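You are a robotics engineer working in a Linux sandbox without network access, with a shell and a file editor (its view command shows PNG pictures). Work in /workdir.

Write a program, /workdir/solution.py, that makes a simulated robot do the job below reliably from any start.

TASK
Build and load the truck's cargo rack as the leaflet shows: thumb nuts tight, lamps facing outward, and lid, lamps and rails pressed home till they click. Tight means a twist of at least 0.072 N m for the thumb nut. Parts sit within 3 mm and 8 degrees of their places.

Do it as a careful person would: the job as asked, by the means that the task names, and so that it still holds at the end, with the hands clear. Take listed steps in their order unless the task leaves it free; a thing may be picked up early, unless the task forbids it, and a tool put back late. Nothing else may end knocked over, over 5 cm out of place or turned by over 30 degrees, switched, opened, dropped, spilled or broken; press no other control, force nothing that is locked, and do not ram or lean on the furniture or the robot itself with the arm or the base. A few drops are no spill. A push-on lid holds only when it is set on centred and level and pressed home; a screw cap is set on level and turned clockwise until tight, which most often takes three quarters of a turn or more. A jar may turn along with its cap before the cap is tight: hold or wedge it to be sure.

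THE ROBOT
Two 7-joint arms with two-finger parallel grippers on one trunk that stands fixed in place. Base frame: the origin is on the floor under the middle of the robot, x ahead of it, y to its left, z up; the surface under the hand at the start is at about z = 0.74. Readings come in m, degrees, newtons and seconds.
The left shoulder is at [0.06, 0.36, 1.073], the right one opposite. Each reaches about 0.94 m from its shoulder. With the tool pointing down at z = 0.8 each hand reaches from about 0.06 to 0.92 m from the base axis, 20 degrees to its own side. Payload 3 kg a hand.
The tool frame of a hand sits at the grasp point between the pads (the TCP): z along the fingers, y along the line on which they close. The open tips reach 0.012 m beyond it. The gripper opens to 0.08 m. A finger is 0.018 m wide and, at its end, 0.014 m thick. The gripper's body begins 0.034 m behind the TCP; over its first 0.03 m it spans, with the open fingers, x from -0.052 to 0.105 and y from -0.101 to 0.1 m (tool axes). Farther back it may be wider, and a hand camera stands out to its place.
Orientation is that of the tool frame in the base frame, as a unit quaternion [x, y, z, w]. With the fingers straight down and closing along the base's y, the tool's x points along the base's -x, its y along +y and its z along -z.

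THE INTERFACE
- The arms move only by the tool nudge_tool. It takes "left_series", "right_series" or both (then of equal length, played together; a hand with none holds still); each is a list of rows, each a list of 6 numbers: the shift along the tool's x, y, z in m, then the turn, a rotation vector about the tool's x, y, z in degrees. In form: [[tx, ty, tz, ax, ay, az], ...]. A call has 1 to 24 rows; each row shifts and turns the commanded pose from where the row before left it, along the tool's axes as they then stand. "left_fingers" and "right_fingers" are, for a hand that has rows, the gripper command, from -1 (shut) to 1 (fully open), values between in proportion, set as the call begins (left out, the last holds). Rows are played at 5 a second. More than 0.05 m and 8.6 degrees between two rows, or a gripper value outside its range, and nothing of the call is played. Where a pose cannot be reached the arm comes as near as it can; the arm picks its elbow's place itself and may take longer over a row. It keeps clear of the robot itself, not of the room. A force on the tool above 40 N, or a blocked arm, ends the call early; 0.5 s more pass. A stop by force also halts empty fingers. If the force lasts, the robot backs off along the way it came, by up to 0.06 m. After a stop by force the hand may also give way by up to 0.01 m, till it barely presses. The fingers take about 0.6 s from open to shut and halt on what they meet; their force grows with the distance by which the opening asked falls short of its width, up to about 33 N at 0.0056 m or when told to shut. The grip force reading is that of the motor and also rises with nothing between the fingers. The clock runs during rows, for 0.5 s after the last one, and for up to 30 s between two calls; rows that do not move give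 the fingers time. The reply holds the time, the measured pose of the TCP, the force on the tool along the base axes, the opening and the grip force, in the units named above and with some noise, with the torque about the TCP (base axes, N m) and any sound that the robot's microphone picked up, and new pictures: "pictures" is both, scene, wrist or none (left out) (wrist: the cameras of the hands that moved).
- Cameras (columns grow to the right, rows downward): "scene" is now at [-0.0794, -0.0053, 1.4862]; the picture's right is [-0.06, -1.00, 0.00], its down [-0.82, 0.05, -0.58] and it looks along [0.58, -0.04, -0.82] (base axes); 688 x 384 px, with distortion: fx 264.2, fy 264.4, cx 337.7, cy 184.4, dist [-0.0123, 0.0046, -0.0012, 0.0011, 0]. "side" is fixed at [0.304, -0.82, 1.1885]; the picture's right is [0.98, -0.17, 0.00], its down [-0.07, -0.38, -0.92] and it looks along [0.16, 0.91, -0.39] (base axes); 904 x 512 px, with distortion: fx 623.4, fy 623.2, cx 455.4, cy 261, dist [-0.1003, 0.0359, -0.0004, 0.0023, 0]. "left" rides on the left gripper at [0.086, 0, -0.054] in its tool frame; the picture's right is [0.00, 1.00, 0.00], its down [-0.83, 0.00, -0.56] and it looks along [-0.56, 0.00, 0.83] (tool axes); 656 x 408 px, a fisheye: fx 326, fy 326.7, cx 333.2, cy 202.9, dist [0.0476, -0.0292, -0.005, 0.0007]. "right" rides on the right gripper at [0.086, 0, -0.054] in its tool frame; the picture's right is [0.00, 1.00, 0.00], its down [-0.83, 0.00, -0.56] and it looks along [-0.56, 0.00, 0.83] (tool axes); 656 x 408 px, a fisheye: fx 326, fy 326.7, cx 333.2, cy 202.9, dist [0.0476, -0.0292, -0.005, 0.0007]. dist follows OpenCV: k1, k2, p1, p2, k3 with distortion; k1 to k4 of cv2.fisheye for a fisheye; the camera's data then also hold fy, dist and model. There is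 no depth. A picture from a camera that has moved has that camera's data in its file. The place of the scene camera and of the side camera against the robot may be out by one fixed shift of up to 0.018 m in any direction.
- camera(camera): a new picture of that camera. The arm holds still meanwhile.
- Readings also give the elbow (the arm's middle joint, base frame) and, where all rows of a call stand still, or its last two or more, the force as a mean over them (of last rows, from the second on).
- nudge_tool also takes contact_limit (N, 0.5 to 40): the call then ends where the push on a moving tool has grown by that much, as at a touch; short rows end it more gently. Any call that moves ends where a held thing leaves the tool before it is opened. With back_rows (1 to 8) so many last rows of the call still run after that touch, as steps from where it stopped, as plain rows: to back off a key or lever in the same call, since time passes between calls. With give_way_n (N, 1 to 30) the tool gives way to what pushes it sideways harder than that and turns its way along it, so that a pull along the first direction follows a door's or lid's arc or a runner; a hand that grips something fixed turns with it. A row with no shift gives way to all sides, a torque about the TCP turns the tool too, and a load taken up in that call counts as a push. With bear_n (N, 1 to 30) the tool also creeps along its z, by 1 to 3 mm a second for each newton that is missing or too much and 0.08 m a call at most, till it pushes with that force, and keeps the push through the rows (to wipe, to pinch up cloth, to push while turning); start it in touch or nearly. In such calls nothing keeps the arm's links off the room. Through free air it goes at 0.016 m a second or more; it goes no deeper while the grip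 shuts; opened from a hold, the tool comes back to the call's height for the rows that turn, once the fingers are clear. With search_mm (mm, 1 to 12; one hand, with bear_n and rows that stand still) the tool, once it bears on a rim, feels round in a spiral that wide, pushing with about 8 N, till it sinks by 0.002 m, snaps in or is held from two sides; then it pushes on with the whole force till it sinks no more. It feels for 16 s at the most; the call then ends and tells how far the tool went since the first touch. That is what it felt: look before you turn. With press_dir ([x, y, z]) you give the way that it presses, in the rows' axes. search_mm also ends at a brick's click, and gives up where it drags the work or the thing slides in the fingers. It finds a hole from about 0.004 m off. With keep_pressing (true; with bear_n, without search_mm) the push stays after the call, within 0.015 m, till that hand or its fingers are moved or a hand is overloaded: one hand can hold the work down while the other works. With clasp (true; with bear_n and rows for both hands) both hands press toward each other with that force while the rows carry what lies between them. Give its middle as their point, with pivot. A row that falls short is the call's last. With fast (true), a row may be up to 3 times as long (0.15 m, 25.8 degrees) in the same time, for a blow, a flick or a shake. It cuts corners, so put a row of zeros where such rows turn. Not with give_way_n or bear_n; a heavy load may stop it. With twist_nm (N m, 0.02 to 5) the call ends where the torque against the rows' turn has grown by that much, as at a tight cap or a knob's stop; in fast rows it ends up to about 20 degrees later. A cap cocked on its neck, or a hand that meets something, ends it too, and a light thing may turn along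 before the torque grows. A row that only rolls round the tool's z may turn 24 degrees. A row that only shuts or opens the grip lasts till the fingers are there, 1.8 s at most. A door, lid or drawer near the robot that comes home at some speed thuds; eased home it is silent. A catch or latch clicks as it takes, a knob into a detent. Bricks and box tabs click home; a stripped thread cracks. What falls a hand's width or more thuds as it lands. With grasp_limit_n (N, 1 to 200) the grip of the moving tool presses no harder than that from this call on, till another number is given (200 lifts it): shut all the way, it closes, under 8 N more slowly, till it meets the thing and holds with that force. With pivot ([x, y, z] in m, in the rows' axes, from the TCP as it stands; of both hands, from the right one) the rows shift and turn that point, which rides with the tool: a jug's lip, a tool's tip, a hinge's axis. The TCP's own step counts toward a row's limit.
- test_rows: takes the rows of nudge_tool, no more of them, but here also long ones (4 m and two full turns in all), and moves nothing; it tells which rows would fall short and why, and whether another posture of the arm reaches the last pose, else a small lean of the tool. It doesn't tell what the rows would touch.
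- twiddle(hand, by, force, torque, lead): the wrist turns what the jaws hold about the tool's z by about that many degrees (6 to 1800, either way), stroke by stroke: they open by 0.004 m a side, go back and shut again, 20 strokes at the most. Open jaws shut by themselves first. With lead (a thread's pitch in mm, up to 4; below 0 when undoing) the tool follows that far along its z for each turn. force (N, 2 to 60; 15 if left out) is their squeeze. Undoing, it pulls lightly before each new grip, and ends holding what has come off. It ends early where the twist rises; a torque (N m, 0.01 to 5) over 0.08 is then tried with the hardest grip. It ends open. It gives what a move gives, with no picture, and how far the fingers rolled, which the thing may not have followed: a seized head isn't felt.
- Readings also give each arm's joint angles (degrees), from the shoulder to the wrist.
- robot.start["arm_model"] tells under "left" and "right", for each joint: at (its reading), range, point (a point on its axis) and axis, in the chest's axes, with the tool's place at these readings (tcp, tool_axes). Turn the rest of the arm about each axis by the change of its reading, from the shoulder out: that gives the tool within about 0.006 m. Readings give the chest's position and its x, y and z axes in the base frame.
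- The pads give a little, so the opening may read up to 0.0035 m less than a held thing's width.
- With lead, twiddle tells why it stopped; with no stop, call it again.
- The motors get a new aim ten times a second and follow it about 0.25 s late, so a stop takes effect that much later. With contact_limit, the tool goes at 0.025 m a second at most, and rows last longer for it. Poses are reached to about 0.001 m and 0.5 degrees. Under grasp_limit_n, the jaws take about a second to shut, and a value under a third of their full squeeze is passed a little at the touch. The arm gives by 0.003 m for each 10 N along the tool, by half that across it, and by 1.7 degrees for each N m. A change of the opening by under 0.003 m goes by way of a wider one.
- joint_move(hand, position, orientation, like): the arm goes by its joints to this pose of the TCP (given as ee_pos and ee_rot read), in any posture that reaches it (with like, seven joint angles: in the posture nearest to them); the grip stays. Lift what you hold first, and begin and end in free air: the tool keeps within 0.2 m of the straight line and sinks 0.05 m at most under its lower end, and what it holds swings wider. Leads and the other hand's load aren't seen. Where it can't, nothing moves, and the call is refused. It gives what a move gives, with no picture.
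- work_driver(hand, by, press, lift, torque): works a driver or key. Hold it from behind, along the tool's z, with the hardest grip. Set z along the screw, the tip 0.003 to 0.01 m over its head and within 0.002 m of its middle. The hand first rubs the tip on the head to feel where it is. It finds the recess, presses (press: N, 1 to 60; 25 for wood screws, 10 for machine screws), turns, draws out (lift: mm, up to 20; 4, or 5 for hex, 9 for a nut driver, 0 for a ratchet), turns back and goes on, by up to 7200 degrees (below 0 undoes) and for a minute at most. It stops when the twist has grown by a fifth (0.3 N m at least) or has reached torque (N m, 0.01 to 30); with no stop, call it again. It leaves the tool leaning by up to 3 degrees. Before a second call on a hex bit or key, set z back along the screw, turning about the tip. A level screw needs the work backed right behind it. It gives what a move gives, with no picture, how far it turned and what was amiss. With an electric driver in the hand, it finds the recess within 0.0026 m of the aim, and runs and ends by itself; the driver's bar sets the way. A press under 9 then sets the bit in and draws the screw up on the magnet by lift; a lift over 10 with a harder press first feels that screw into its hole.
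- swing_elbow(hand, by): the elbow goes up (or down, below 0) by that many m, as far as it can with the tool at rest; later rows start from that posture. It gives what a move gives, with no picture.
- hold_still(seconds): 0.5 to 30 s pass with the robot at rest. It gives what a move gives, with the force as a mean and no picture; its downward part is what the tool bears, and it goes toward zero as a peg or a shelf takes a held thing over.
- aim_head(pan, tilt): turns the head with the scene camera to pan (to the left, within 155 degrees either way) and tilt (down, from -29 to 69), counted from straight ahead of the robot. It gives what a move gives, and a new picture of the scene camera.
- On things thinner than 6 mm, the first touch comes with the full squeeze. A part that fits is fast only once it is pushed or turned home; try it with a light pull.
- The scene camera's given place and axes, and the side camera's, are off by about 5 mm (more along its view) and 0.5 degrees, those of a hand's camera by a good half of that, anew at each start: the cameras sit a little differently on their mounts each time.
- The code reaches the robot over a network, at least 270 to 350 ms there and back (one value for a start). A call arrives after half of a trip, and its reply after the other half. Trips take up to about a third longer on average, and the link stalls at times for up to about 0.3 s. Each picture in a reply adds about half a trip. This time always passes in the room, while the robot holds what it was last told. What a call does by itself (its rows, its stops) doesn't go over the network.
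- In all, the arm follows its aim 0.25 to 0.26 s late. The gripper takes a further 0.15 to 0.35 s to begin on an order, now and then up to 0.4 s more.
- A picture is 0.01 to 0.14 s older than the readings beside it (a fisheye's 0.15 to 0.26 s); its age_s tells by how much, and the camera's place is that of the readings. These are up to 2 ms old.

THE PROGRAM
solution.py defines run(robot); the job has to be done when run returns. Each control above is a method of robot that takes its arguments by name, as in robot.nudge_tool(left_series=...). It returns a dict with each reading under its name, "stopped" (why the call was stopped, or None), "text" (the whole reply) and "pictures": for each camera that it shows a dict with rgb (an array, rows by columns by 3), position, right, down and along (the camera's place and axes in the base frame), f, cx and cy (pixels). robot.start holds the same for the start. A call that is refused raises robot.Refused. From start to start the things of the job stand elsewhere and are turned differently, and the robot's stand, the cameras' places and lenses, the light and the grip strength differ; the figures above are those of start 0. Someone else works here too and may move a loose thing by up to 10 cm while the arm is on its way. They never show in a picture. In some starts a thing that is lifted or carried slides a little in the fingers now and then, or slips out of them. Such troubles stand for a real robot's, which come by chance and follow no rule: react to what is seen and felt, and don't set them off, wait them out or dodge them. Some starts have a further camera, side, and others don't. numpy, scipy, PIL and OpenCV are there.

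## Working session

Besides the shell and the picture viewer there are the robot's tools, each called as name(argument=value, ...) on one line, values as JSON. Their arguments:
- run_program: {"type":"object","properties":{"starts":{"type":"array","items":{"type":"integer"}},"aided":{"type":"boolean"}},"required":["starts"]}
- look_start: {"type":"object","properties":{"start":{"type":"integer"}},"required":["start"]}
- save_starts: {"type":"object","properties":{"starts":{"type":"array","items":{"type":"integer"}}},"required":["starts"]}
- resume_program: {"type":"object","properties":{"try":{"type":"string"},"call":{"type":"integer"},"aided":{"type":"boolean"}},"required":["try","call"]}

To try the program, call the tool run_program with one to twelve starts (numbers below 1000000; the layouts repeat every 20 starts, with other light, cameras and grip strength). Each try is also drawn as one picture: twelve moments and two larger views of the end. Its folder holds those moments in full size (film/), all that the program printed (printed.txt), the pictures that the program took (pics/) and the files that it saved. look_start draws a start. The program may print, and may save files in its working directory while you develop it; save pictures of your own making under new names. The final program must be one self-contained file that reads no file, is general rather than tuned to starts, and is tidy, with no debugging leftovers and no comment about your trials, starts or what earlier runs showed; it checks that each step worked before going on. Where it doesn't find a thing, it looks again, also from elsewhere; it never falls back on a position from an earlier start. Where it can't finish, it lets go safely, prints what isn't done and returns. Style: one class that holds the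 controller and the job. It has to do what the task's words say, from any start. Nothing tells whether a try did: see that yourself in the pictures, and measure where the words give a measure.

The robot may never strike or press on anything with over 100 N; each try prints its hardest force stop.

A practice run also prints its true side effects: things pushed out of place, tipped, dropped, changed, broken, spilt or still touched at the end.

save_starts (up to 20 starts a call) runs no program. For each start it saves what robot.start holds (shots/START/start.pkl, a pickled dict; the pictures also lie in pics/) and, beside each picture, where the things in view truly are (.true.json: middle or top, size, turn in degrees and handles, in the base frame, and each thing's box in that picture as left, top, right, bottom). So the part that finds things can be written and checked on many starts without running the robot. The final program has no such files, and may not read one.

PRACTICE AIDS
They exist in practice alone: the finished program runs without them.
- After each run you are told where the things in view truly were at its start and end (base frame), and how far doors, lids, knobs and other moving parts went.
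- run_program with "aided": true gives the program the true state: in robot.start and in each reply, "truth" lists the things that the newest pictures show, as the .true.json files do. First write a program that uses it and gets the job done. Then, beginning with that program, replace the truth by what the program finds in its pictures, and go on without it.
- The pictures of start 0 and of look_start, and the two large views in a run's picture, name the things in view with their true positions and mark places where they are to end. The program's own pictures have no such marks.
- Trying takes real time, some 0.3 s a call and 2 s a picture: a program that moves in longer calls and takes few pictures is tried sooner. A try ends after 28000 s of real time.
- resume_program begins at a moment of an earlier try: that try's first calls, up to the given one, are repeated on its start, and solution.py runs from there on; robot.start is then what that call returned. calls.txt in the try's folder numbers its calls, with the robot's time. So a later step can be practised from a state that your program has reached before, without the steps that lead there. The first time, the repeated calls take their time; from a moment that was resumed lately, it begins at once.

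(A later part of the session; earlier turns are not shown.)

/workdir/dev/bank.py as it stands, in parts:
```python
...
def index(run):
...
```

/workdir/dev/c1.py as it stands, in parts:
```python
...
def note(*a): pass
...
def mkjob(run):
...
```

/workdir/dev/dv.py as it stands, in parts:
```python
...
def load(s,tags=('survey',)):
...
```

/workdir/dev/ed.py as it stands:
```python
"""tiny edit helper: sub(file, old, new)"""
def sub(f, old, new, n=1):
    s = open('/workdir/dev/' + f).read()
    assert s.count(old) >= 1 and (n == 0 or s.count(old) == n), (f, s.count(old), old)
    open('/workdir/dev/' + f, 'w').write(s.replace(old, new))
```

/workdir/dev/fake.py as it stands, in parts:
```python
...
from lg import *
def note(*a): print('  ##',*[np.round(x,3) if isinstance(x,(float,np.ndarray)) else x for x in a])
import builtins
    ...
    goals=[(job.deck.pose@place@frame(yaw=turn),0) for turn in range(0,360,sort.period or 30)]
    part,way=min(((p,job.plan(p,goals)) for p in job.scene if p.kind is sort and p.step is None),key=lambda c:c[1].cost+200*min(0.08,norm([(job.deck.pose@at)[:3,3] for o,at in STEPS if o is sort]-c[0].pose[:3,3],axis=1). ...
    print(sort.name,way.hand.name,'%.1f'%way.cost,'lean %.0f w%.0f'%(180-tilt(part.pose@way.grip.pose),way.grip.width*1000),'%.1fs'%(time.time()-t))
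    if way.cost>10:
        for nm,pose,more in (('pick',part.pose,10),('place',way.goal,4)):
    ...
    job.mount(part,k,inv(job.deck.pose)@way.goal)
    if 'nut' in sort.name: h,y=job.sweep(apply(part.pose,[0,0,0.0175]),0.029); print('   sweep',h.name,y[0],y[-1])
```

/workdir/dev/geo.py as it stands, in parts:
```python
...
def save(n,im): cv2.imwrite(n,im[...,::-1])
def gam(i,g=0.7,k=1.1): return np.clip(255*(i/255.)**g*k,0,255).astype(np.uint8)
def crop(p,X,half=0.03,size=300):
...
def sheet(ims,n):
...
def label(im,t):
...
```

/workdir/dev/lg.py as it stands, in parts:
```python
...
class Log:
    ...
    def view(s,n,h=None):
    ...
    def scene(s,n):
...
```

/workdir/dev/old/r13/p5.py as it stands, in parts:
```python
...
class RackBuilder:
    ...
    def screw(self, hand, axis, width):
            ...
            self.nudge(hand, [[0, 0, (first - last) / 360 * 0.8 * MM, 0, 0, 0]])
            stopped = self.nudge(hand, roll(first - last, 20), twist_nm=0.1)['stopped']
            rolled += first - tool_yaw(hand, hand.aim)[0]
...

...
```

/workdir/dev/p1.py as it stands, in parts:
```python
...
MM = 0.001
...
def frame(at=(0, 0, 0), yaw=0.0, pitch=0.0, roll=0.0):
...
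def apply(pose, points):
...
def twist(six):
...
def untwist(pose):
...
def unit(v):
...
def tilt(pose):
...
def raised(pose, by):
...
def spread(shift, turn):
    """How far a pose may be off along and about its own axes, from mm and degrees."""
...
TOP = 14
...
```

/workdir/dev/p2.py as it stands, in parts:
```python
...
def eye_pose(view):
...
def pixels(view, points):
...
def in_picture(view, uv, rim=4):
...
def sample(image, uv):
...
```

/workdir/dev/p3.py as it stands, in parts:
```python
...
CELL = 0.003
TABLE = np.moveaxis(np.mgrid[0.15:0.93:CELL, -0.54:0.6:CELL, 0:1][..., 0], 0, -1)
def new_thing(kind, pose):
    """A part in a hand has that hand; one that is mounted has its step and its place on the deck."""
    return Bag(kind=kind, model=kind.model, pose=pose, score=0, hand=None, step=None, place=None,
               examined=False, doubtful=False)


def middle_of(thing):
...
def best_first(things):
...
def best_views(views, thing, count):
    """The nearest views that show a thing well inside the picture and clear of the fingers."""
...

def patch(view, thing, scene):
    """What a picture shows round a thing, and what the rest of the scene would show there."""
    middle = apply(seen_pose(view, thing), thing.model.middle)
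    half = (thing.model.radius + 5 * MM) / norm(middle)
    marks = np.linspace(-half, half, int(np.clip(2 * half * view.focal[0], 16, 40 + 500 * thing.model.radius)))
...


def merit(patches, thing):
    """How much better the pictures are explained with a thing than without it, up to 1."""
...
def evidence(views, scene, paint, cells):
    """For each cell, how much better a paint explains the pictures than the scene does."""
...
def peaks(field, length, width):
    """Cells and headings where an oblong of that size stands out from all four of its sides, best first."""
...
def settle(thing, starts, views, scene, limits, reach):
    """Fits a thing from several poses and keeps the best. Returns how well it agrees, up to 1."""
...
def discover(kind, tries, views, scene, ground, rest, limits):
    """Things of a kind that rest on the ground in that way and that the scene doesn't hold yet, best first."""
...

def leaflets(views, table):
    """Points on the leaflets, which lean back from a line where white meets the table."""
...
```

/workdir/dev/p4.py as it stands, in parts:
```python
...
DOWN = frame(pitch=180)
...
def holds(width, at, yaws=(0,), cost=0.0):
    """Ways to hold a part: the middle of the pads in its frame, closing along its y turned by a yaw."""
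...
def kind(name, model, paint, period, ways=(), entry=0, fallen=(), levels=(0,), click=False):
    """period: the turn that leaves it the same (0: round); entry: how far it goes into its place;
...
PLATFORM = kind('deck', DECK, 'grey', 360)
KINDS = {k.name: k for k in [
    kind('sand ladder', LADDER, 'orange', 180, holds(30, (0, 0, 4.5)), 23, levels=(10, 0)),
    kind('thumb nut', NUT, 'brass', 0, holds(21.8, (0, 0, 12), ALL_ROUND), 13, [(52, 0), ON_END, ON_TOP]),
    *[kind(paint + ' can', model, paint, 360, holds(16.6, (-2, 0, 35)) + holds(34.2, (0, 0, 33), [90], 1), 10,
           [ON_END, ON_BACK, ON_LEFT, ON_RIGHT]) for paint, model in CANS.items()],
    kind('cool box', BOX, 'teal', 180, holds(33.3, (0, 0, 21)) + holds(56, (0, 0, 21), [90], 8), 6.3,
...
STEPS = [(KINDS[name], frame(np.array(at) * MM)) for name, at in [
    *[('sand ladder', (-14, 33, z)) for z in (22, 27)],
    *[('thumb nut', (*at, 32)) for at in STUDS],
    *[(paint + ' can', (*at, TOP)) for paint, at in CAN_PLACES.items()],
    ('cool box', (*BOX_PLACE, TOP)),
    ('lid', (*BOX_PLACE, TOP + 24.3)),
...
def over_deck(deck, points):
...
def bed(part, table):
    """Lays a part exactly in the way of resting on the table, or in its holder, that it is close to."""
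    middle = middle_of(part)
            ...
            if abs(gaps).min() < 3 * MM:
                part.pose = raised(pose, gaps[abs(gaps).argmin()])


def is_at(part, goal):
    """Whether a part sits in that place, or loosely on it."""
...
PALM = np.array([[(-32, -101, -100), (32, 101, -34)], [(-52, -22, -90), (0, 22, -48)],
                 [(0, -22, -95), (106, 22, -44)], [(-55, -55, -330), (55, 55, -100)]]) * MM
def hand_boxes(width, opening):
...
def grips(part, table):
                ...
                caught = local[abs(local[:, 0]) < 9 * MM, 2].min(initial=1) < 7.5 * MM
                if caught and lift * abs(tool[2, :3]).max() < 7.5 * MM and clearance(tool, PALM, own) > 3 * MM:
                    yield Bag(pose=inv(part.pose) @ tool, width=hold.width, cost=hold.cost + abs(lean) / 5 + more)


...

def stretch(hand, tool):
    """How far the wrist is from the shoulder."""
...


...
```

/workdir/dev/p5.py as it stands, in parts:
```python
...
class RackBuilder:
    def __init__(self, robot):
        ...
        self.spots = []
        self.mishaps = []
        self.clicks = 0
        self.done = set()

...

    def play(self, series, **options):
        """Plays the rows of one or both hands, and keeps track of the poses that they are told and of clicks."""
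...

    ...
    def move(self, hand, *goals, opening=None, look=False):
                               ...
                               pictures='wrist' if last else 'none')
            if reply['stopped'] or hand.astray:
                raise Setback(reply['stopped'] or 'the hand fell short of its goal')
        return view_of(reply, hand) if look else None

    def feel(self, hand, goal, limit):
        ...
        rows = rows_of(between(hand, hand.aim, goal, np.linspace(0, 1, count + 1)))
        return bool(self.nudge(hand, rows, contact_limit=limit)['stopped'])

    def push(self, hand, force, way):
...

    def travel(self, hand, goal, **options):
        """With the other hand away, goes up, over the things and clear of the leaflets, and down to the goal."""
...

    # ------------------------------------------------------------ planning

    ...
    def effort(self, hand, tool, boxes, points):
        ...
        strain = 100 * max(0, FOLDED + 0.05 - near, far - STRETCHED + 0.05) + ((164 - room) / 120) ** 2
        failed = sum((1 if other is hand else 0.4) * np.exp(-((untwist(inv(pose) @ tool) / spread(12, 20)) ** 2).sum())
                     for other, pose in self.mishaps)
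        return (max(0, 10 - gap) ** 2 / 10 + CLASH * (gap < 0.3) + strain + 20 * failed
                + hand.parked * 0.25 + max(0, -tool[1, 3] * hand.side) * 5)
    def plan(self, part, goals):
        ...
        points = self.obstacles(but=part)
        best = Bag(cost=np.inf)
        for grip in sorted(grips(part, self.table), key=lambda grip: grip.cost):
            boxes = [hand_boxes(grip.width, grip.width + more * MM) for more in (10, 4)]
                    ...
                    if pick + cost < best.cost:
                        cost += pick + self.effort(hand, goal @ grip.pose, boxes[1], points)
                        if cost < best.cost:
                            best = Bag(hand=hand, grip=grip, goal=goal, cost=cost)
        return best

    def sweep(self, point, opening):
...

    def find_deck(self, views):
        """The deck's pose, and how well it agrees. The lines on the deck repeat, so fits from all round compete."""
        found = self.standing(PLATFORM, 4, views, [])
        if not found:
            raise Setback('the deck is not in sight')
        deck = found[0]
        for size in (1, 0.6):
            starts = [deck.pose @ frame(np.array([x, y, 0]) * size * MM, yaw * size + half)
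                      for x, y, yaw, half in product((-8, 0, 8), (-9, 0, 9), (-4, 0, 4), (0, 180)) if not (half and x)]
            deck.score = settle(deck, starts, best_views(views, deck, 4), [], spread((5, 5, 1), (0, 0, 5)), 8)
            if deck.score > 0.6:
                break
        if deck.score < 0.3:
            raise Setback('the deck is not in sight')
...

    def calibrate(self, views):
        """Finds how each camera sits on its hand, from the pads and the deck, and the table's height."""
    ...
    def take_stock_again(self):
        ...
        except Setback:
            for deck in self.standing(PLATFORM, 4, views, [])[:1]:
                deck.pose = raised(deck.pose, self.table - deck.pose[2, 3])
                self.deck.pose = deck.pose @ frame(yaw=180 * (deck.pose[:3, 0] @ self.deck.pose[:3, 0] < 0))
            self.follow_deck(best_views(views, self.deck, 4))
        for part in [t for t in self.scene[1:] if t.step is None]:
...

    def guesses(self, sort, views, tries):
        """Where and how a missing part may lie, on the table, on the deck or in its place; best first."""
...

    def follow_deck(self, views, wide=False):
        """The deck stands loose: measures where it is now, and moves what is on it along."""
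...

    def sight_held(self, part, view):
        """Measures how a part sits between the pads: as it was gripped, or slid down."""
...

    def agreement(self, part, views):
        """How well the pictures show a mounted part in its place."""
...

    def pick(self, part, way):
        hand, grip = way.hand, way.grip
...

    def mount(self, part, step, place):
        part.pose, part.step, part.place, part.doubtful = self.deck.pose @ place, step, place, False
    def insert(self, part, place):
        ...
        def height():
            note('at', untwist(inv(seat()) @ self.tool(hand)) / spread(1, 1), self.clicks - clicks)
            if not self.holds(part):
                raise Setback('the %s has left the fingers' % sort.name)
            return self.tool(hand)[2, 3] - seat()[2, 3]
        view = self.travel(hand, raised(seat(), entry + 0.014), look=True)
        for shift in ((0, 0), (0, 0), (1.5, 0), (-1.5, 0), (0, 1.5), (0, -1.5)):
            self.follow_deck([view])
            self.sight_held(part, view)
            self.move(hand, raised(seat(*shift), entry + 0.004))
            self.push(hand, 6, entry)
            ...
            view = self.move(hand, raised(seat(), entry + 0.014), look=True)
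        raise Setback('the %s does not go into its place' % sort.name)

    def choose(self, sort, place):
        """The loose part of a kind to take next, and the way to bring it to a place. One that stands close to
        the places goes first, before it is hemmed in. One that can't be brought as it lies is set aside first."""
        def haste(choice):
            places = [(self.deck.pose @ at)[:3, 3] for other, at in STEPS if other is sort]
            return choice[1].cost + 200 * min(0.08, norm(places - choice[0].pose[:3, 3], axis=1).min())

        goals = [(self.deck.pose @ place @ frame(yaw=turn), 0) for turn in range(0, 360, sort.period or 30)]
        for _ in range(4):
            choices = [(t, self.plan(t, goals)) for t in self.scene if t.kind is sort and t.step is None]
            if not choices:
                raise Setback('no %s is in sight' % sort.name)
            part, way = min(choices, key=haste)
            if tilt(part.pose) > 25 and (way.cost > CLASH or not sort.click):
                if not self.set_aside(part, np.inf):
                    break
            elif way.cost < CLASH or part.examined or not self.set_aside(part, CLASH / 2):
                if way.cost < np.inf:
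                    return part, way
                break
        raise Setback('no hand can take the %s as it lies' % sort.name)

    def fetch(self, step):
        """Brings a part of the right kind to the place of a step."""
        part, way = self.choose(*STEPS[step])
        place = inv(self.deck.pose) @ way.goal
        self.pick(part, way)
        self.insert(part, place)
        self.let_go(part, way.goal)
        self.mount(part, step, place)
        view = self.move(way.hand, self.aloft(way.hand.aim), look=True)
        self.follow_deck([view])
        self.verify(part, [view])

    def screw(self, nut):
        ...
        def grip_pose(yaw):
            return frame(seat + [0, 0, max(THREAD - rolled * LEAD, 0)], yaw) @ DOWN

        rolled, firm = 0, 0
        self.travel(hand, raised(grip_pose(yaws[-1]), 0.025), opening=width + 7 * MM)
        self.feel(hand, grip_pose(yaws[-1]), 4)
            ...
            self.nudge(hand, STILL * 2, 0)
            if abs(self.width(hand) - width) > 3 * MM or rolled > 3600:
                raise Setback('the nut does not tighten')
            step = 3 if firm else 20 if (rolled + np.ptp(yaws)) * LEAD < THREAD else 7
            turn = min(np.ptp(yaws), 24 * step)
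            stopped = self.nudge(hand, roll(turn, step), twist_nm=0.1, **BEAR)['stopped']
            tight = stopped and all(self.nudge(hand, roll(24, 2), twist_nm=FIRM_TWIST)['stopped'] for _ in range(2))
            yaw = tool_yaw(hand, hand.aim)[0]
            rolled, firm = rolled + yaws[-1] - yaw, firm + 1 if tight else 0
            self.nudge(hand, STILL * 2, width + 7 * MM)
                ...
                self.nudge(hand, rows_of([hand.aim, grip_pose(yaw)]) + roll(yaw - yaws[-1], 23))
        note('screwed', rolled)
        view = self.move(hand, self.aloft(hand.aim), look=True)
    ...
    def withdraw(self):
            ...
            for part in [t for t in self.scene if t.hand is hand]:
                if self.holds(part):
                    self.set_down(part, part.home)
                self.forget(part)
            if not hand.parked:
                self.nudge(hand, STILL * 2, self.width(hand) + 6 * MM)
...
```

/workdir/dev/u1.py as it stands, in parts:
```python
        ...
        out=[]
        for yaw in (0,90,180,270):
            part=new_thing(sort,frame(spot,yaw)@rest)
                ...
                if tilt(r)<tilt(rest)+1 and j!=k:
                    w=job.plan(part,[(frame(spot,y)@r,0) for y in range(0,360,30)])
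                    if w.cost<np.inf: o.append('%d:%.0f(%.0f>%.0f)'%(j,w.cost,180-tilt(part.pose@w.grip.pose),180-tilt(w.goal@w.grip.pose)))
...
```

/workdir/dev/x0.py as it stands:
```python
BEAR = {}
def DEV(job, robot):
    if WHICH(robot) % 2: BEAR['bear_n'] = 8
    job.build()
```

```bash
cd /workdir/dev; python3 - <<'EOF'
from ed import sub
# ---- p3
sub('p3.py','''def leaflets(views, table):''','''def tumbled(kind, views, scene, ground):
    """The likeliest pose of a part that leans on other things, any way up, found by a narrowing random search."""
    cells = ground + np.arange(0.008, 0.05, 0.01)[:, None, None, None] * [0, 0, 1]
    blur = np.median(np.ptp(kind.model.corners, axis=0)) / 4 / CELL
    field = np.array([ndimage.gaussian_filter(evidence(views, scene, kind.paint, level), blur) for level in cells])
    centre = cells.reshape(-1, 3)[field.argmax()] - [0, 0, 4 * MM]
    middle, chance = frame(kind.model.middle), np.random.default_rng(0)
    thing = new_thing(kind, frame(centre) @ inv(middle))
    patches = [patch(view, thing, scene, 1.4) for view in views]

    def fitness(pose):
        thing.pose = pose
        return merit(patches, thing)

    poses = [thing.pose] * 30
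    for shift, turn in ((3, 120), (4, 25), (3, 15), (2, 8)):
        steps = chance.normal(size=(12, 30, 6)) * spread(shift, turn)
        poses += [pose @ middle @ twist(step) @ inv(middle) for row in steps for pose, step in zip(poses, row)]
        poses = sorted(poses, key=fitness)[-30:]
    thing.score = settle(thing, poses[::-2], views, scene, spread(4, 12), 7)
    return thing


def leaflets(views, table):''')
sub('p3.py','''def patch(view, thing, scene):''','''def patch(view, thing, scene, room=1.0):''')
sub('p3.py','''    half = (thing.model.radius + 5 * MM) / norm(middle)''','''    half = (room * thing.model.radius + 5 * MM) / norm(middle)''')
sub('p3.py','''               examined=False, doubtful=False)''','''               examined=False, doubtful=False, steady=True, rolled=0)''')
# ---- p4
sub('p4.py','''    """Lays a part exactly in the way of resting on the table, or in its holder, that it is close to."""''',
'''    """Lays a part exactly in the way of resting on the table or in its holder that it is close to, if any."""''')
sub('p4.py','''                part.pose = raised(pose, gaps[abs(gaps).argmin()])
''','''                part.pose = raised(pose, gaps[abs(gaps).argmin()])
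                return True
    return False
''')
sub('p4.py','''                if caught and lift * abs(tool[2, :3]).max() < 7.5 * MM and clearance(tool, PALM, own) > 3 * MM:
                    yield Bag(pose=inv(part.pose) @ tool, width=hold.width, cost=hold.cost + abs(lean) / 5 + more)
''','''                if caught and lift < (9 if more else 12) * MM and clearance(tool, PALM, own) > 3 * MM:
                    yield Bag(pose=inv(part.pose) @ tool, width=hold.width, cost=hold.cost + abs(lean) / 5 + more)
''')
sub('p4.py','''def stretch(hand, tool):''','''def swivel(hand, tool, elbow):
    """How far the elbow has wandered to the side of the way from the shoulder to the wrist."""
    return abs(unit(np.cross([0, 0, 1], tool[:3, 3] - 0.21 * tool[:3, 2] - hand.shoulder)) @ (elbow - hand.shoulder))


def stretch(hand, tool):''')
# ---- p5
s=open('p5.py').read()
def cut(a,b):
    i=s.index(a); j=s.index(b,i); return s[i:j]
sub('p5.py',cut('    def play(self','        heard = '),'''    def order(self, control, **arguments):
        try:
            return getattr(self.robot, control)(**arguments)
        except self.robot.Refused as refusal:
            raise Setback('a move was refused: %s' % refusal)

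    def mishap(self, hand, pose, what):
        """Remembers a pose in which something went wrong, so that the next plan differs."""
        self.mishaps.append((hand, self.aloft(pose)))
        return Setback(what)

    def play(self, series, **options):
        """Plays the rows of one or both hands, and keeps track of the poses that they are told and of clicks."""
        reply = self.order('nudge_tool', **{hand.name + '_series': rows for hand, rows in series}, **options)
        self.reading.update(reply)
''')
sub('p5.py','''            if reply['stopped'] or hand.astray:
                raise Setback(reply['stopped'] or 'the hand fell short of its goal')
''','''            if reply['stopped'] and self.width(hand) < 2 * MM:
                raise Setback(reply['stopped'])
            if reply['stopped'] or hand.astray:
                raise self.mishap(hand, goals[-1], reply['stopped'] or 'the hand fell short of its goal')
''')
sub('p5.py','''        return bool(self.nudge(hand, rows, contact_limit=limit)['stopped'])
''','''        stopped = self.nudge(hand, rows, contact_limit=limit)['stopped']
        if hand.astray and not stopped:
            raise self.mishap(hand, goal, 'the hand fell short of its goal')
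        return bool(stopped)
''')
sub('p5.py',cut('    def travel(self','    # ------------------------------------------------------------ planning'),'''    def route(self, hand, start, goal):
        """Poses that lead up from a start, clear of the leaflets and of the own shoulder, and down to a goal."""
        def room(stops):
            return min(min(clearance(pose, boxes, self.boards), stretch(hand, pose) - FOLDED)
                       for a, b in zip(stops, stops[1:]) for pose in between(hand, a, b, np.linspace(0.1, 0.9, 9)))

        loads = [apply(t.pose, t.model.corners) for t in self.scene if t.hand is hand]
        boxes = np.array([*hand_boxes(0, 0.08), *[(load.min(0), load.max(0)) for load in loads]])
        up, over = self.aloft(start), self.aloft(goal)
        ways = [[up, over]]
        ways += [[up, frame((x, 0, 0)) @ between(hand, up, over, [0.5])[0], over] for x in (0.06, 0.12)]
        ways += [[up, frame((x, 0, 0)) @ up, frame((x, 0, 0)) @ over, over] for x in (-0.06, -0.12)]
        stops = [start, *max(ways, key=room), goal]
        return [b for a, b in zip(stops, stops[1:]) if not np.allclose(a, b, atol=2e-3)] or [goal]

    def travel(self, hand, goal, **options):
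        self.make_way(hand)
        return self.move(hand, *self.route(hand, hand.aim, goal), **options)

    def make_way(self, hand):
        """Takes the other hand away, and brings this one's elbow back up if it has wandered."""
        self.park(self.hands[hand is self.hands[0]])
        tool = self.tool(hand)
        if tool[2, 3] > self.table + TRAVEL - 0.01 and swivel(hand, tool, self.reading[hand.name + '_elbow']) > 0.1:
            note('elbow', swivel(hand, tool, self.reading[hand.name + '_elbow']))
            self.reading.update(self.order('swing_elbow', hand=hand.name, by=0.3))
            hand.aim = self.tool(hand)
            note('elbow', swivel(hand, tool, self.reading[hand.name + '_elbow']), untwist(inv(tool) @ hand.aim) / spread(1, 1))

    def park(self, hand):
        """Takes a hand high up, where the other can pass under it."""
        if not hand.parked:
            place = [0.46, 0.45 * hand.side, 1.3]
            try:
                self.move(hand, *self.route(hand, hand.aim, frame(place) @ DOWN))
            except Setback:
                self.reading.update(self.order('joint_move', hand=hand.name, position=place, orientation=[0, 1, 0, 0],
                                               like=[-13, -25, 0, 110, 0, 95, -13]))
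                hand.aim = self.tool(hand)
            hand.parked = True

''')
sub('p5.py','''        failed = sum((1 if other is hand else 0.4) * np.exp(-((untwist(inv(pose) @ tool) / spread(12, 20)) ** 2).sum())
                     for other, pose in self.mishaps)
''','''        failed = sum(np.exp(-norm(untwist(inv(pose) @ self.aloft(tool)) / spread(15, 20)) ** 2)
                     for other, pose in self.mishaps if other is hand)
''')
sub('p5.py','''        best = Bag(cost=np.inf)
''','''        best = Bag(part=part, cost=np.inf)
''')
sub('p5.py','''best = Bag(hand=hand, grip=grip, goal=goal, cost=cost)
        return best
''','''best = Bag(part=part, hand=hand, grip=grip, goal=goal, cost=cost)
        return best

    def plan_aside(self, part):
        """The best way to bring a part to a free spot on the table, as far toward upright as a hand can."""
        taken = self.obstacles(but=part)[:, :2]

        def free(spot):
            return min(norm(taken - spot[:2], axis=1).min(), 0.13) - norm(spot[:2] - [0.52, 0]) / 8

        spots = sorted(self.spots, key=free)[-3:]
        return self.plan(part, [(raised(frame(spot, yaw) @ rest, fall * MM), tilt(rest) / 2 + fall)
                                for rest in part.kind.rests if tilt(rest) < tilt(part.pose) + 45
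                                for fall in (0, 5, 11) for spot in spots for yaw in range(0, 360, 45)])

    def rehearse(self, way):
        """Asks the robot whether the hand can go to the part and on to the goal."""
        hand = way.hand
        self.make_way(hand)
        stops = [hand.aim]
        for pose in (way.part.pose, way.goal):
            stops += self.route(hand, stops[-1], pose @ way.grip.pose)
            rows = [row for a, b in zip(stops, stops[1:]) for row in rows_of(between(hand, a, b, (0, 0.5, 1)))]
            if 'fall short' in self.order('test_rows', **{hand.name + '_series': rows})['text']:
                self.mishap(hand, stops[-1], 'out of reach')
                return False
        return True
''')
sub('p5.py',cut('    def find_deck(self','    def calibrate'),'''    def find_deck(self, views):
        """The lines on the deck repeat, so fits from all round compete unless the first is very good."""
        for deck in self.standing(PLATFORM, 4, views, [])[:1]:
            for size in (1, 0.6):
                starts = [deck.pose @ frame((x * size * MM, y * size * MM, 0), yaw * size + half) for x, y, yaw, half
                          in product((-8, 0, 8), (-9, 0, 9), (-4, 0, 4), (0, 180)) if not (half and x)]
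                if deck.score < 0.6:
                    deck.score = settle(deck, starts, best_views(views, deck, 4), [], spread((5, 5, 1), (0, 0, 5)), 8)
            if deck.score > 0.3:
                return deck
        raise Setback('the deck is not in sight')

''')
sub('p5.py','''            for deck in self.standing(PLATFORM, 4, views, [])[:1]:
                deck.pose = raised(deck.pose, self.table - deck.pose[2, 3])
                self.deck.pose = deck.pose @ frame(yaw=180 * (deck.pose[:3, 0] @ self.deck.pose[:3, 0] < 0))
''','''            pose = self.find_deck(views).pose
            pose = pose @ frame(yaw=180 * (pose[:3, 0] @ self.deck.pose[:3, 0] < 0))
            self.deck.pose = raised(pose, self.table - pose[2, 3])
''')
sub('p5.py',cut('    def guesses(self','    def follow_deck'),'''    def ground(self):
        cells = TABLE + [0, 0, self.table]
        cells[over_deck(self.deck, cells), 2] += TOP * MM
        return cells

    def guesses(self, sort, views, tries):
        """Where and how a missing part may rest, on the table, on the deck or in its place; best first."""
        limits = spread(5, (8, 8, 12 * bool(sort.period)))
        found = [part for rest in sort.rests
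                 for part in discover(sort, tries, views, self.scene, self.ground(), rest, limits)]
        goal = self.deck.pose @ STEPS[self.vacant(sort)][1]
        part = new_thing(sort, goal)
        part.score = settle(part, [goal, raised(goal, 5 * MM)], best_views(views, part, 4), self.scene,
                            spread((1, 1, 3), 2), 6)
        return best_first(found + [part])

    def examine(self, sort, point):
        """Works out from close by whether a missing part is about there and how it lies, and enters it."""
        views = self.look_round(point)
        found = [part for part in self.guesses(sort, views, 3) if norm(middle_of(part)[:2] - point[:2]) < 0.08]
        if views and not (found and found[0].score > 0.5):
            row, column = np.maximum((point - TABLE[0, 0])[:2] / CELL - 24, 0).astype(int)
            found = best_first(found + [tumbled(sort, views, self.scene, self.ground()[row:row + 48, column:column + 48])])
        note('examine', sort.name, point, *[np.r_[t.score, middle_of(t) * 1000, t.pose[2, :3]] for t in found[:3]])
        if not found or found[0].score < 0.27:
            return None
        part, step = found[0], self.vacant(sort)
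        part.examined = True
        self.scene.append(part)
        if is_at(part, self.deck.pose @ STEPS[step][1]):
            self.mount(part, step, STEPS[step][1])
        else:
            part.steady = bed(part, self.table)
        return part

    def search(self, sort, views):
        """Examines the places where a missing part seems to be, where a hand last lost a part, and the deck."""
        points = [middle_of(guess) for guess in self.guesses(sort, views, 4) if guess.score > 0.2]
        points = points[:1] + [self.lost_at, self.deck.pose[:3, 3]] + points[1:4]
        for k, point in enumerate(points):
            if all(norm((point - other)[:2]) > 0.04 for other in points[:k]) and self.examine(sort, point):
                return

''')
sub('p5.py','''        self.mishaps = []
''','''        self.mishaps = []
        self.lost_at = np.array([0.5, 0, 0.74])
''')
sub('p5.py',cut('    def sight_held(self','    def agreement'),'''    def sight_held(self, part, view, wide):
        """Measures how a part sits between the pads: as it was gripped, slid down or, with wide, slid along."""
        before, turn = part.gripped, bool(part.kind.period)
        score = settle(part, [before], [view], self.scene, spread((0.5, 0.5, 0.3), (0.4, 0.4, 0.6 * turn)), 4)
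        firm, down = part.pose, -view.tool[2, :3]
        shifts = [down * z for z in (2, 4, 6, 8, 10)]
        if wide:
            shifts += [down * z + [x, 0, 0] for x in (-9, -6, -3, 3, 6, 9) for z in (0, 4)]
        slid = settle(part, [frame(shift * MM) @ before for shift in shifts], [view], self.scene,
                      spread((0.6, 0.6, 2), (1, 1, turn)), 5)
        moved = middle_of(part) - apply(before, part.model.middle)
        note('held', score, untwist(firm @ inv(before)) / spread(1, 1), slid, moved / MM)
        if slid < score + 0.07 or (moved @ down < 2 * MM and not wide):
            part.pose = firm

''')
sub('p5.py',cut('    def pick(self','    def mount('),'''    def pick(self, way):
        part, hand, grip = way.part, way.hand, way.grip
        part.doubtful = True
        note('PART', part.kind.name, hand.name, way.cost, part.pose[:3, 3], np.r_[tilt(part.pose), 180 - tilt(part.pose @ grip.pose), 180 - tilt(way.goal @ grip.pose)])
        self.sight(part, self.travel(hand, self.aloft(part.pose @ grip.pose), opening=grip.width + 10 * MM, look=True))
        tool = part.pose @ grip.pose
        self.move(hand, raised(tool, max(self.table + 0.075 - tool[2, 3], 0.02)))
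        if self.feel(hand, tool, 3) and self.tool(hand)[2, 3] > tool[2, 3] + 2.5 * MM:
            raise self.mishap(hand, tool, 'the hand met something above the %s' % part.kind.name)
        self.nudge(hand, STILL * 2, 0)
        slip = inv(self.tool(hand)) @ tool
        note('grip', (self.width(hand) - grip.width) / MM, untwist(slip) / spread(1, 1))
        if abs(self.width(hand) + 0.7 * MM - grip.width) > (2.5 * MM if part.steady else 0.6 * grip.width):
            raise self.mishap(hand, tool, 'the fingers did not get the %s' % part.kind.name)
        if over_deck(self.deck, middle_of(part)) and self.feel(hand, raised(tool, 0.015), 2.5):
            raise self.mishap(hand, tool, 'the %s is caught on the deck' % part.kind.name)
        part.home, part.width, part.hand = part.pose, self.width(hand), hand
        part.pose = part.gripped = frame(slip[:3, 3] * [1, 0, 1]) @ inv(grip.pose)

    def let_go(self, part, pose):
        hand, part.hand, part.pose = part.hand, None, pose
        self.nudge(hand, STILL * 2, self.width(hand) + 4.7 * MM)

    def set_down(self, part, goal):
        hand, tool = part.hand, goal @ inv(part.pose)
        self.travel(hand, raised(tool, 0.025))
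        self.feel(hand, raised(tool, -0.003), 2.5)
        self.let_go(part, goal)
        self.move(hand, self.aloft(hand.aim))

    def set_aside(self, way):
        part = way.part
        self.pick(way)
        self.set_down(part, way.goal)
        self.forget(part)
        if not self.examine(part.kind, middle_of(part)):
            raise Setback('the %s is not where it was set down' % part.kind.name)

''')
sub('p5.py','''            if not self.holds(part):
                raise Setback('the %s has left''','''            if abs(self.width(hand) - part.width) > 3 * MM:
                raise Setback('the %s has left''')
sub('p5.py','''        for shift in ((0, 0), (0, 0), (1.5, 0), (-1.5, 0), (0, 1.5), (0, -1.5)):
            self.follow_deck([view])
            self.sight_held(part, view)
''','''        for attempt, shift in enumerate([(0, 0)] * 3 + [(1.5, 0), (-1.5, 0), (0, 1.5), (0, -1.5)]):
            self.follow_deck([view])
            self.sight_held(part, view, wide=attempt == 2)
''')
sub('p5.py','''        raise Setback('the %s does not go into its place' % sort.name)''','''        raise self.mishap(hand, seat(), 'the %s does not go into its place' % sort.name)''')
sub('p5.py',cut('    def choose(self','        self.insert(part, place)'),'''    def choose(self, sort, place):
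        """The way to bring a part of a kind to a place. One that stands close to the places goes first, before
        it is hemmed in. One that can't be brought as it lies is set aside first, or else its neighbour is."""
        def haste(way):
            places = [(self.deck.pose @ at)[:3, 3] for other, at in STEPS if other is sort]
            return way.cost + 200 * min(0.08, norm(places - way.part.pose[:3, 3], axis=1).min())

        for _ in range(12):
            goals = [(self.deck.pose @ place @ frame(yaw=turn), 0) for turn in range(0, 360, sort.period or 30)]
            loose = [t for t in self.scene[1:] if t.step is None]
            way = direct = min((self.plan(t, goals) for t in loose if t.kind is sort), key=haste, default=None)
            if not way:
                raise Setback('no %s is in sight' % sort.name)
            part = way.part
            if not part.steady or tilt(part.pose) > 25 and (way.cost > CLASH or not sort.click):
                way = self.plan_aside(part)
            elif way.cost > CLASH and not part.examined:
                near = [t for t in loose if not t.examined and norm(middle_of(t) - middle_of(part)) < 0.07]
                way = min([way] + [w for w in map(self.plan_aside, near) if w.cost < CLASH / 2],
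                          key=lambda w: w.cost + CLASH / 2 * (w.part is not part))
            if way.cost == np.inf:
                break
            if self.rehearse(way):
                if way is direct:
                    return way
                self.set_aside(way)
        raise Setback('no hand can take the %s as it lies' % sort.name)

    def fetch(self, step):
        """Brings a part of the right kind to the place of a step."""
        way = self.choose(*STEPS[step])
        part, place = way.part, inv(self.deck.pose) @ way.goal
        self.pick(way)
''')
sub('p5.py',', twist_nm=0.1, **BEAR)',', twist_nm=0.1)')
sub('p5.py','''max(THREAD - rolled * LEAD, 0)''','''max(THREAD - nut.rolled * LEAD, 0)''')
sub('p5.py','''        rolled, firm = 0, 0
''','''        firm = 0
''')
sub('p5.py',''' or rolled > 3600:''',''' or nut.rolled > 3600:''')
sub('p5.py','''if (rolled + np.ptp(yaws))''','''if (nut.rolled + np.ptp(yaws))''')
sub('p5.py','''            rolled, firm = rolled + yaws[-1] - yaw,''','''            nut.rolled, firm = nut.rolled + yaws[-1] - yaw,''')
sub('p5.py',"note('screwed', rolled)","note('screwed', nut.rolled)")
sub('p5.py','''                if self.holds(part):
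                    self.set_down(part, part.home)
                self.forget(part)
''','''                self.lost_at = hand.aim[:3, 3]
                if self.width(hand) > 2 * MM:
                    self.set_down(part, part.home)
                self.forget(part)
''')
open('x0.py','w').write('def DEV(job, robot):\n    job.build()\n')
EOF
grep -n "holds(\|self.cross\|part.grip\b" p5.py
sed -i 's/w=job.plan(part,\[(frame(spot,y)@r,0) for y in range(0,360,30)\])/w=job.plan(part,[(raised(frame(spot,y)@r,f*MM),f) for f in (0,5,11) for y in range(0,360,45)])/; s/for yaw in (0,90,180,270):/for yaw in (10,120):/' u1.py; time python3 u1.py
```

```text
thumb nut 1 tilt 52 0:4(0>52) | 0:3(15>37)
thumb nut 2 tilt 90 0:18(30>60) 1:3(15>23) | 0:17(30>60) 1:3(15>23)
thumb nut 3 tilt 180 2:18(30>60) | 2:17(30>60)
red can 1 tilt 90 0:7(30>60) | 0:6(30>60)
red can 2 tilt 90 0:6(30>60) | 0:6(30>60)
red can 3 tilt 90 0:7(30>60) | 0:7(30>60)
red can 4 tilt 90 0:7(30>60) | 0:7(30>60)
cool box 1 tilt 90 0:7(30>60) | 0:6(30>60)
cool box 2 tilt 90 0:14(30>60) | 0:14(30>60)
cool box 3 tilt 180 1:7(30>60) 2:19(30>60) | 1:6(30>60) 2:19(30>60)
lid 1 tilt 90 0:12(30>60) | 0:11(30>60)
lid 2 tilt 180  | 
gas bottle 1 tilt 90 0:7(30>60) | 0:6(30>60)
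gas bottle 2 tilt 180 1:18(30>60) | 1:17(30>60)
extinguisher 1 tilt 90 0:7(30>60) | 0:6(30>60)
rail 1 tilt 90  | 
lamp 1 tilt 90 0:13(30>60) | 0:12(30>60)
lamp 2 tilt 90 0:13(30>60) | 0:12(30>60)
lamp 3 tilt 72 0:3(15>57) | 0:3(15>57)
lamp 4 tilt 72 0:3(15>57) | 0:3(15>57)
tool chest 1 tilt 90 0:13(30>60) | 0:12(30>60)
tool chest 2 tilt 90 0:11(30>60) | 0:11(30>60)
tool chest 3 tilt 156 1:8(15>51) | 1:7(30>36)
real	0m20.688s
user	0m24.417s
sys	0m0.220s
```

```bash
cd /workdir/dev; python3 - <<'EOF'
from ed import sub
sub('p4.py','(9 if more else 12)','(9 if more else 14)')
sub('p5.py','''        best = Bag(part=part, cost=np.inf)
''','''        best = Bag(part=part, cost=np.inf, effort=np.inf)
''')
sub('p5.py','''                        cost += pick + self.effort(hand, goal @ grip.pose, boxes[1], points)
                        if cost < best.cost:
                            best = Bag(part=part, hand=hand, grip=grip, goal=goal, cost=cost)
''','''                        effort = pick + self.effort(hand, goal @ grip.pose, boxes[1], points)
                        if effort + cost < best.cost:
                            best = Bag(part=part, hand=hand, grip=grip, goal=goal, cost=effort + cost, effort=effort)
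''')
sub('p5.py','''        spots = sorted(self.spots, key=free)[-3:]
''','''        spots = sorted(self.spots, key=free)[-3:] if 0 in part.kind.levels else []
''')
sub('p5.py','''            elif way.cost > CLASH and not part.examined:
                near = [t for t in loose if not t.examined and norm(middle_of(t) - middle_of(part)) < 0.07]
                way = min([way] + [w for w in map(self.plan_aside, near) if w.cost < CLASH / 2],
                          key=lambda w: w.cost + CLASH / 2 * (w.part is not part))
''','''            if way.effort > CLASH:
                near = [t for t in [part, *loose] if not t.examined and norm(middle_of(t) - middle_of(part)) < 0.07]
                way = next((w for w in map(self.plan_aside, near) if w.effort < CLASH / 2), way)
''')
sub('fake.py','''part,way=min(((p,job.plan(p,goals)) for p in job.scene if p.kind is sort and p.step is None),key=lambda c:c[1].cost+200*min(0.08,norm([(job.deck.pose@at)[:3,3] for o,at in STEPS if o is sort]-c[0].pose[:3,3],axis=1).min()))
    print(sort.name''','''part,way=min(((p,job.plan(p,goals)) for p in job.scene if p.kind is sort and p.step is None),key=lambda c:c[1].cost+200*min(0.08,norm([(job.deck.pose@at)[:3,3] for o,at in STEPS if o is sort]-c[0].pose[:3,3],axis=1).min()))
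    if way.cost==np.inf: print(sort.name,'INF',part.pose[:3,3]); job.mount(part,k,place); continue
    if way.cost>10: print(sort.name,np.round((inv(job.deck.pose)@job.deck.pose@way.grip.pose)[:3,3]*1000)''')
sub('fake.py',"; print('   sweep',h.name,y[0],y[-1])","; np.ptp(y)<200 and print('   sweep',h.name,y[0],y[-1])")
sub('fake.py',"def note(*a): print(","def note(*a): a[0]=='found' and a[2]>0.4 or print(")
EOF
rm -f /tmp/st_*; export OMP_NUM_THREADS=1 OPENBLAS_NUM_THREADS=1
(for r in 014_start30 014_start31 014_start33 014_start34 012_start26 012_start27 ; do echo == $r; python3 fake.py $r; done > /tmp/fa.txt 2>&1 & for r in 013_start0 013_start1 013_start2 013_start3 012_start24 012_start28; do echo == $r; python3 fake.py $r; done > /tmp/fb.txt 2>&1; wait); cat /tmp/fa.txt /tmp/fb.txt
```

```text
Still running in the background as job /tmp/bash_jobs.1000/c3f53c3403d0 (pid 3359).
```

```bash
ls /tmp/bash_jobs.1000/c3f53c3403d0; cat /tmp/bash_jobs.1000/c3f53c3403d0/rc; cat /tmp/fa.txt /tmp/fb.txt
```

```text
pid
rc
stderr
stdout
waiter
0
== 014_start30
  ## found thumb nut 0.351 [0.29 0.22 0.74] -14.652
sand ladder [-1. -0. 11.] right 13.8 lean 15 w30 0.1s
     pick [0.35 0.36 0.76] [] boards 20.0
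     place [0.46 0.17 0.78] [('sand ladder', np.float64(1.0))] boards 20.0
== 014_start31
  ## found thumb nut 0.36 [0.41 0.06 0.74] -10.304
blue can [ 0.  1. 39.] left 13.2 lean 15 w34 0.1s
     pick [0.79 0.16 0.78] [] boards 20.0
     place [0.58 0.12 0.79] [('sand ladder', np.float64(7.1)), ('thumb nut', np.float64(0.9))] boards 20.0
cool box [-2. -0. 27.] left 10.0 lean 30 w33 0.2s
     pick [ 0.47 -0.16  0.77] [('lamp', np.float64(7.1))] boards 20.0
     place [0.51 0.05 0.78] [('deck', np.float64(7.6)), ('thumb nut', np.float64(6.9))] boards 20.0
rail [-54.   0.  40.] right 17.5 lean 0 w6 0.3s
     pick [ 0.73 -0.1   0.79] [] boards 0.7
     place [ 0.48 -0.03  0.79] [('gas bottle', np.float64(6.7))] boards 20.0
== 014_start33
  ## found thumb nut 0.37 [0.43 0.08 0.74] 2.81
== 014_start34
  ## found thumb nut 0.369 [0.25 0.25 0.74] 50.21
== 012_start26
  ## found thumb nut 0.395 [0.42 0.07 0.74] -2.608
  ## found lamp 0.372 [0.18 0.28 0.74] 165.628
lid [ 0. -1. 22.] right 18.4 lean 15 w56 0.2s
     pick [ 0.47 -0.2   0.76] [('extinguisher', np.float64(4.2))] boards 20.0
     place [ 0.51 -0.01  0.8 ] [('red can', np.float64(1.3)), ('cool box', np.float64(7.2))] boards 20.0
== 012_start27
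== 013_start0
  ## found tool chest 0.308 [ 0.63 -0.2   0.74] -88.525
== 013_start1
== 013_start2
== 013_start3
sand ladder [ 1. -0. 11.] left 12.2 lean 15 w30 0.1s
     pick [0.37 0.39 0.76] [] boards 20.0
     place [0.48 0.11 0.78] [('sand ladder', np.float64(3.3))] boards 20.0
== 012_start24
  ## found thumb nut 0.398 [0.28 0.17 0.74] -4.612
== 012_start28
sand ladder [0. 0. 9.] right 11.7 lean 0 w30 0.1s
     pick [0.36 0.34 0.76] [] boards 20.0
     place [0.5  0.15 0.78] [('sand ladder', np.float64(1.6))] boards 20.0
```

```bash
cd /workdir/dev; python3 - <<'EOF'
from c1 import *
run='012_start26'
job=mkjob(run); V=job.survey()
for h in job.hands: h.camera.pose=job.L.H[h.name].camera.pose
table,boards,spots,sc=pickle.load(open('/tmp/st_%s.pkl'%run,'rb'))
S=[new_thing({**KINDS,'deck':PLATFORM}[k],p) for k,p in sc]
print([t.pose[:3,3] for t in S if t.kind.name=='lamp'], {tuple(t['centre']) for t in job.truth if 'lamp' in t['name']})
ims=[]
for t in S:
    if t.kind.name=='lamp':
        for v in best_views(V,t,3):
            o=job.L.by[1+[i for i,u in enumerate(V) if u is v][0]//2][3]; v.rgb=cv2.imdecode(o['pictures'][v.hand.name]['rgb'],1)
            ims.append(overlay(v,[t],half=0.05,size=220,step=0.003))
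save('/workdir/v/a.png',sheet(ims,6))
EOF
```

```text
[array([ 0.59, -0.26,  0.74]), array([ 0.43, -0.16,  0.74]), array([ 0.4 , -0.33,  0.74]), array([0.18, 0.28, 0.74])] {(0.429, -0.156, 0.757), (0.593, -0.263, 0.757), (0.402, -0.33, 0.757)}
```

View /workdir/v/a.png

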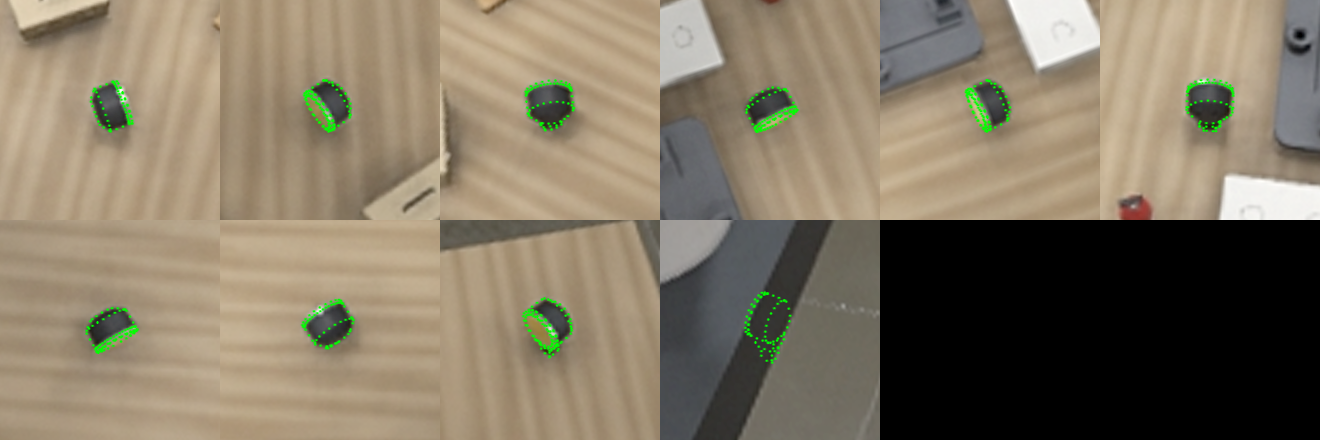

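```bash
cd /workdir/dev; python3 - <<'EOF'
from c1 import *
run='012_start26'
job=mkjob(run); V=job.survey()
for h in job.hands: h.camera.pose=job.L.H[h.name].camera.pose
table,boards,spots,sc=pickle.load(open('/tmp/st_%s.pkl'%run,'rb'))
S=[new_thing({**KINDS,'deck':PLATFORM}[k],p) for k,p in sc]
job.table=table
S2=[t for t in S if t.kind.name not in('lamp','tool chest')]
for t in job.standing(KINDS['lamp'],14,V,S2): print(round(t.score,2),t.pose[:3,3],len(best_views(V,t,4)))
ev=evidence(V,S2,'black',TABLE+[0,0,table+0.024])
print([(TABLE[c][:2]) for c,y in peaks(ev,0.0138,0.0204)[:14]])
# mosaic
cells=np.moveaxis(np.mgrid[0.1:0.98:0.0012,-0.65:0.7:0.0012,0:1][...,0],0,-1)+[0,0,table+0.01]
im=np.zeros((*cells.shape[:2],3),np.float32); best=np.full(cells.shape[:2],9.)
for k,v in enumerate(V):
    rgb=cv2.imdecode(job.L.by[1+k//2][3]['pictures'][v.hand.name]['rgb'],1)
    s=apply(inv(eye_pose(v)),cells); uv=pixels(v,s); d=norm(s,axis=-1)
    ok=in_picture(v,uv)&((uv[...,1]<265)|(abs(uv[...,0]-v.centre[0])<80))&(d<best)
    im[ok]=sample(rgb,uv)[ok]; best[ok]=d[ok]
im=gam(im[::-1,::-1]).copy()
for t in S:
    p=middle_of(t); cv2.circle(im,(int(im.shape[1]-(p[1]+0.65)/0.0012),int(im.shape[0]-(p[0]-0.1)/0.0012)),3,(0,255,0),-1)
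save('/workdir/v/a.png',im)
EOF
```

```text
0.61 [ 0.59 -0.26  0.74] 4
0.49 [ 0.43 -0.16  0.74] 4
0.47 [ 0.4  -0.33  0.74] 4
0.37 [0.18 0.28 0.74] 1
0.28 [0.82 0.6  0.74] 2
0.24 [0.82 0.45 0.74] 3
0.24 [0.78 0.44 0.74] 3
0.23 [0.78 0.4  0.74] 3
0.21 [0.61 0.58 0.74] 3
[array([ 0.59, -0.26]), array([ 0.43, -0.16]), array([0.77, 0.41]), array([ 0.4 , -0.33]), array([0.82, 0.44]), array([ 0.8 , -0.11]), array([0.82, 0.6 ]), array([0.18, 0.28]), array([0.78, 0.44]), array([0.61, 0.58]), array([0.18, 0.4 ]), array([0.18, 0.37]), array([0.18, 0.33]), array([ 0.18, -0.08])]
```

View /workdir/v/a.png

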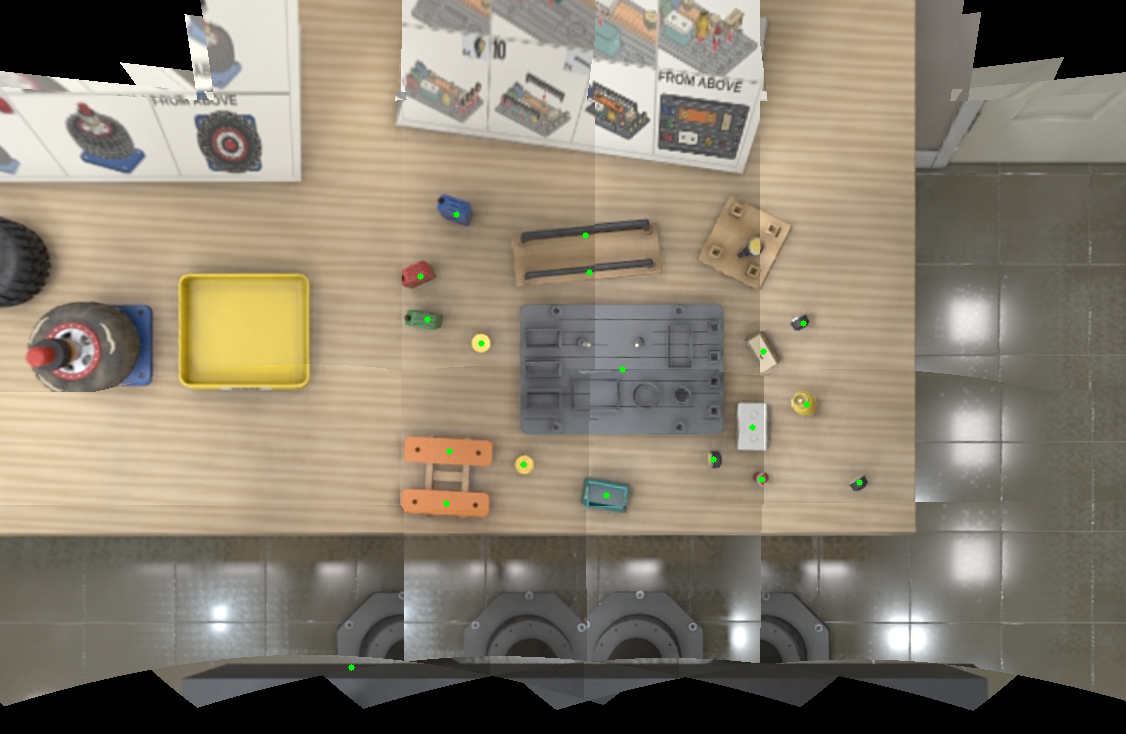

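```bash
cd /workdir/dev; python3 - <<'EOF'
from c1 import *
from geo import crop
ims=[]
for run in ('012_start26',):
    L=Log(run)
    for n,h in ((2,'right'),(1,'right'),(5,'right'),(6,'right'),(6,'left')):
        p=L.by[n][3]['pictures'][h]; p={**p,'rgb':cv2.imdecode(p['rgb'],1)}
        ims.append(label(gam(crop(p,(0.685,-0.2,0.755),0.06,260)),'%s %d'%(run,n)))
log,truth=pickle.load(open('/workdir/runs/007_start106/log.pkl','rb'))
P=[p for t,o in log for p in o['pictures'].values() if p['model']=='fisheye']
P.sort(key=lambda p:norm(np.array(p['position'])-[0.6,-0.2,0.755]))
for p in P[:5]: ims.append(label(gam(crop(p,(0.685,-0.2,0.755),0.06,260)),'106'))
save('/workdir/v/a.png',sheet(ims,5))
EOF
grep "found lamp\|PART lamp\|SETBACK" ../runs/012_start26/trace.txt | head
```

```text
      ## found lamp 0.61 [0.593 -0.262 0.74] 31.96
      ## found lamp 0.4938 [0.429 -0.155 0.74] 95.65
      ## found lamp 0.4714 [0.402 -0.33 0.74] 31.38
      ## found lamp 0.3723 [0.179 0.279 0.74] 165.7
      ## PART lamp right 3.049 [0.593 -0.262 0.74] [-0.00 0 -90]
      ## PART lamp right 3.111 [0.402 -0.33 0.74] [-0.00 0 -90]
      ## SETBACK lamp the hand fell short of its goal
      ## PART lamp right 9.249 [0.523 -0.149 0.754] [-0.00 0 -90]
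      ## SETBACK lamp the deck is not where it was
      ## PART lamp left 3.585 [0.179 0.28 0.74] [-0.00 0 -90]
```

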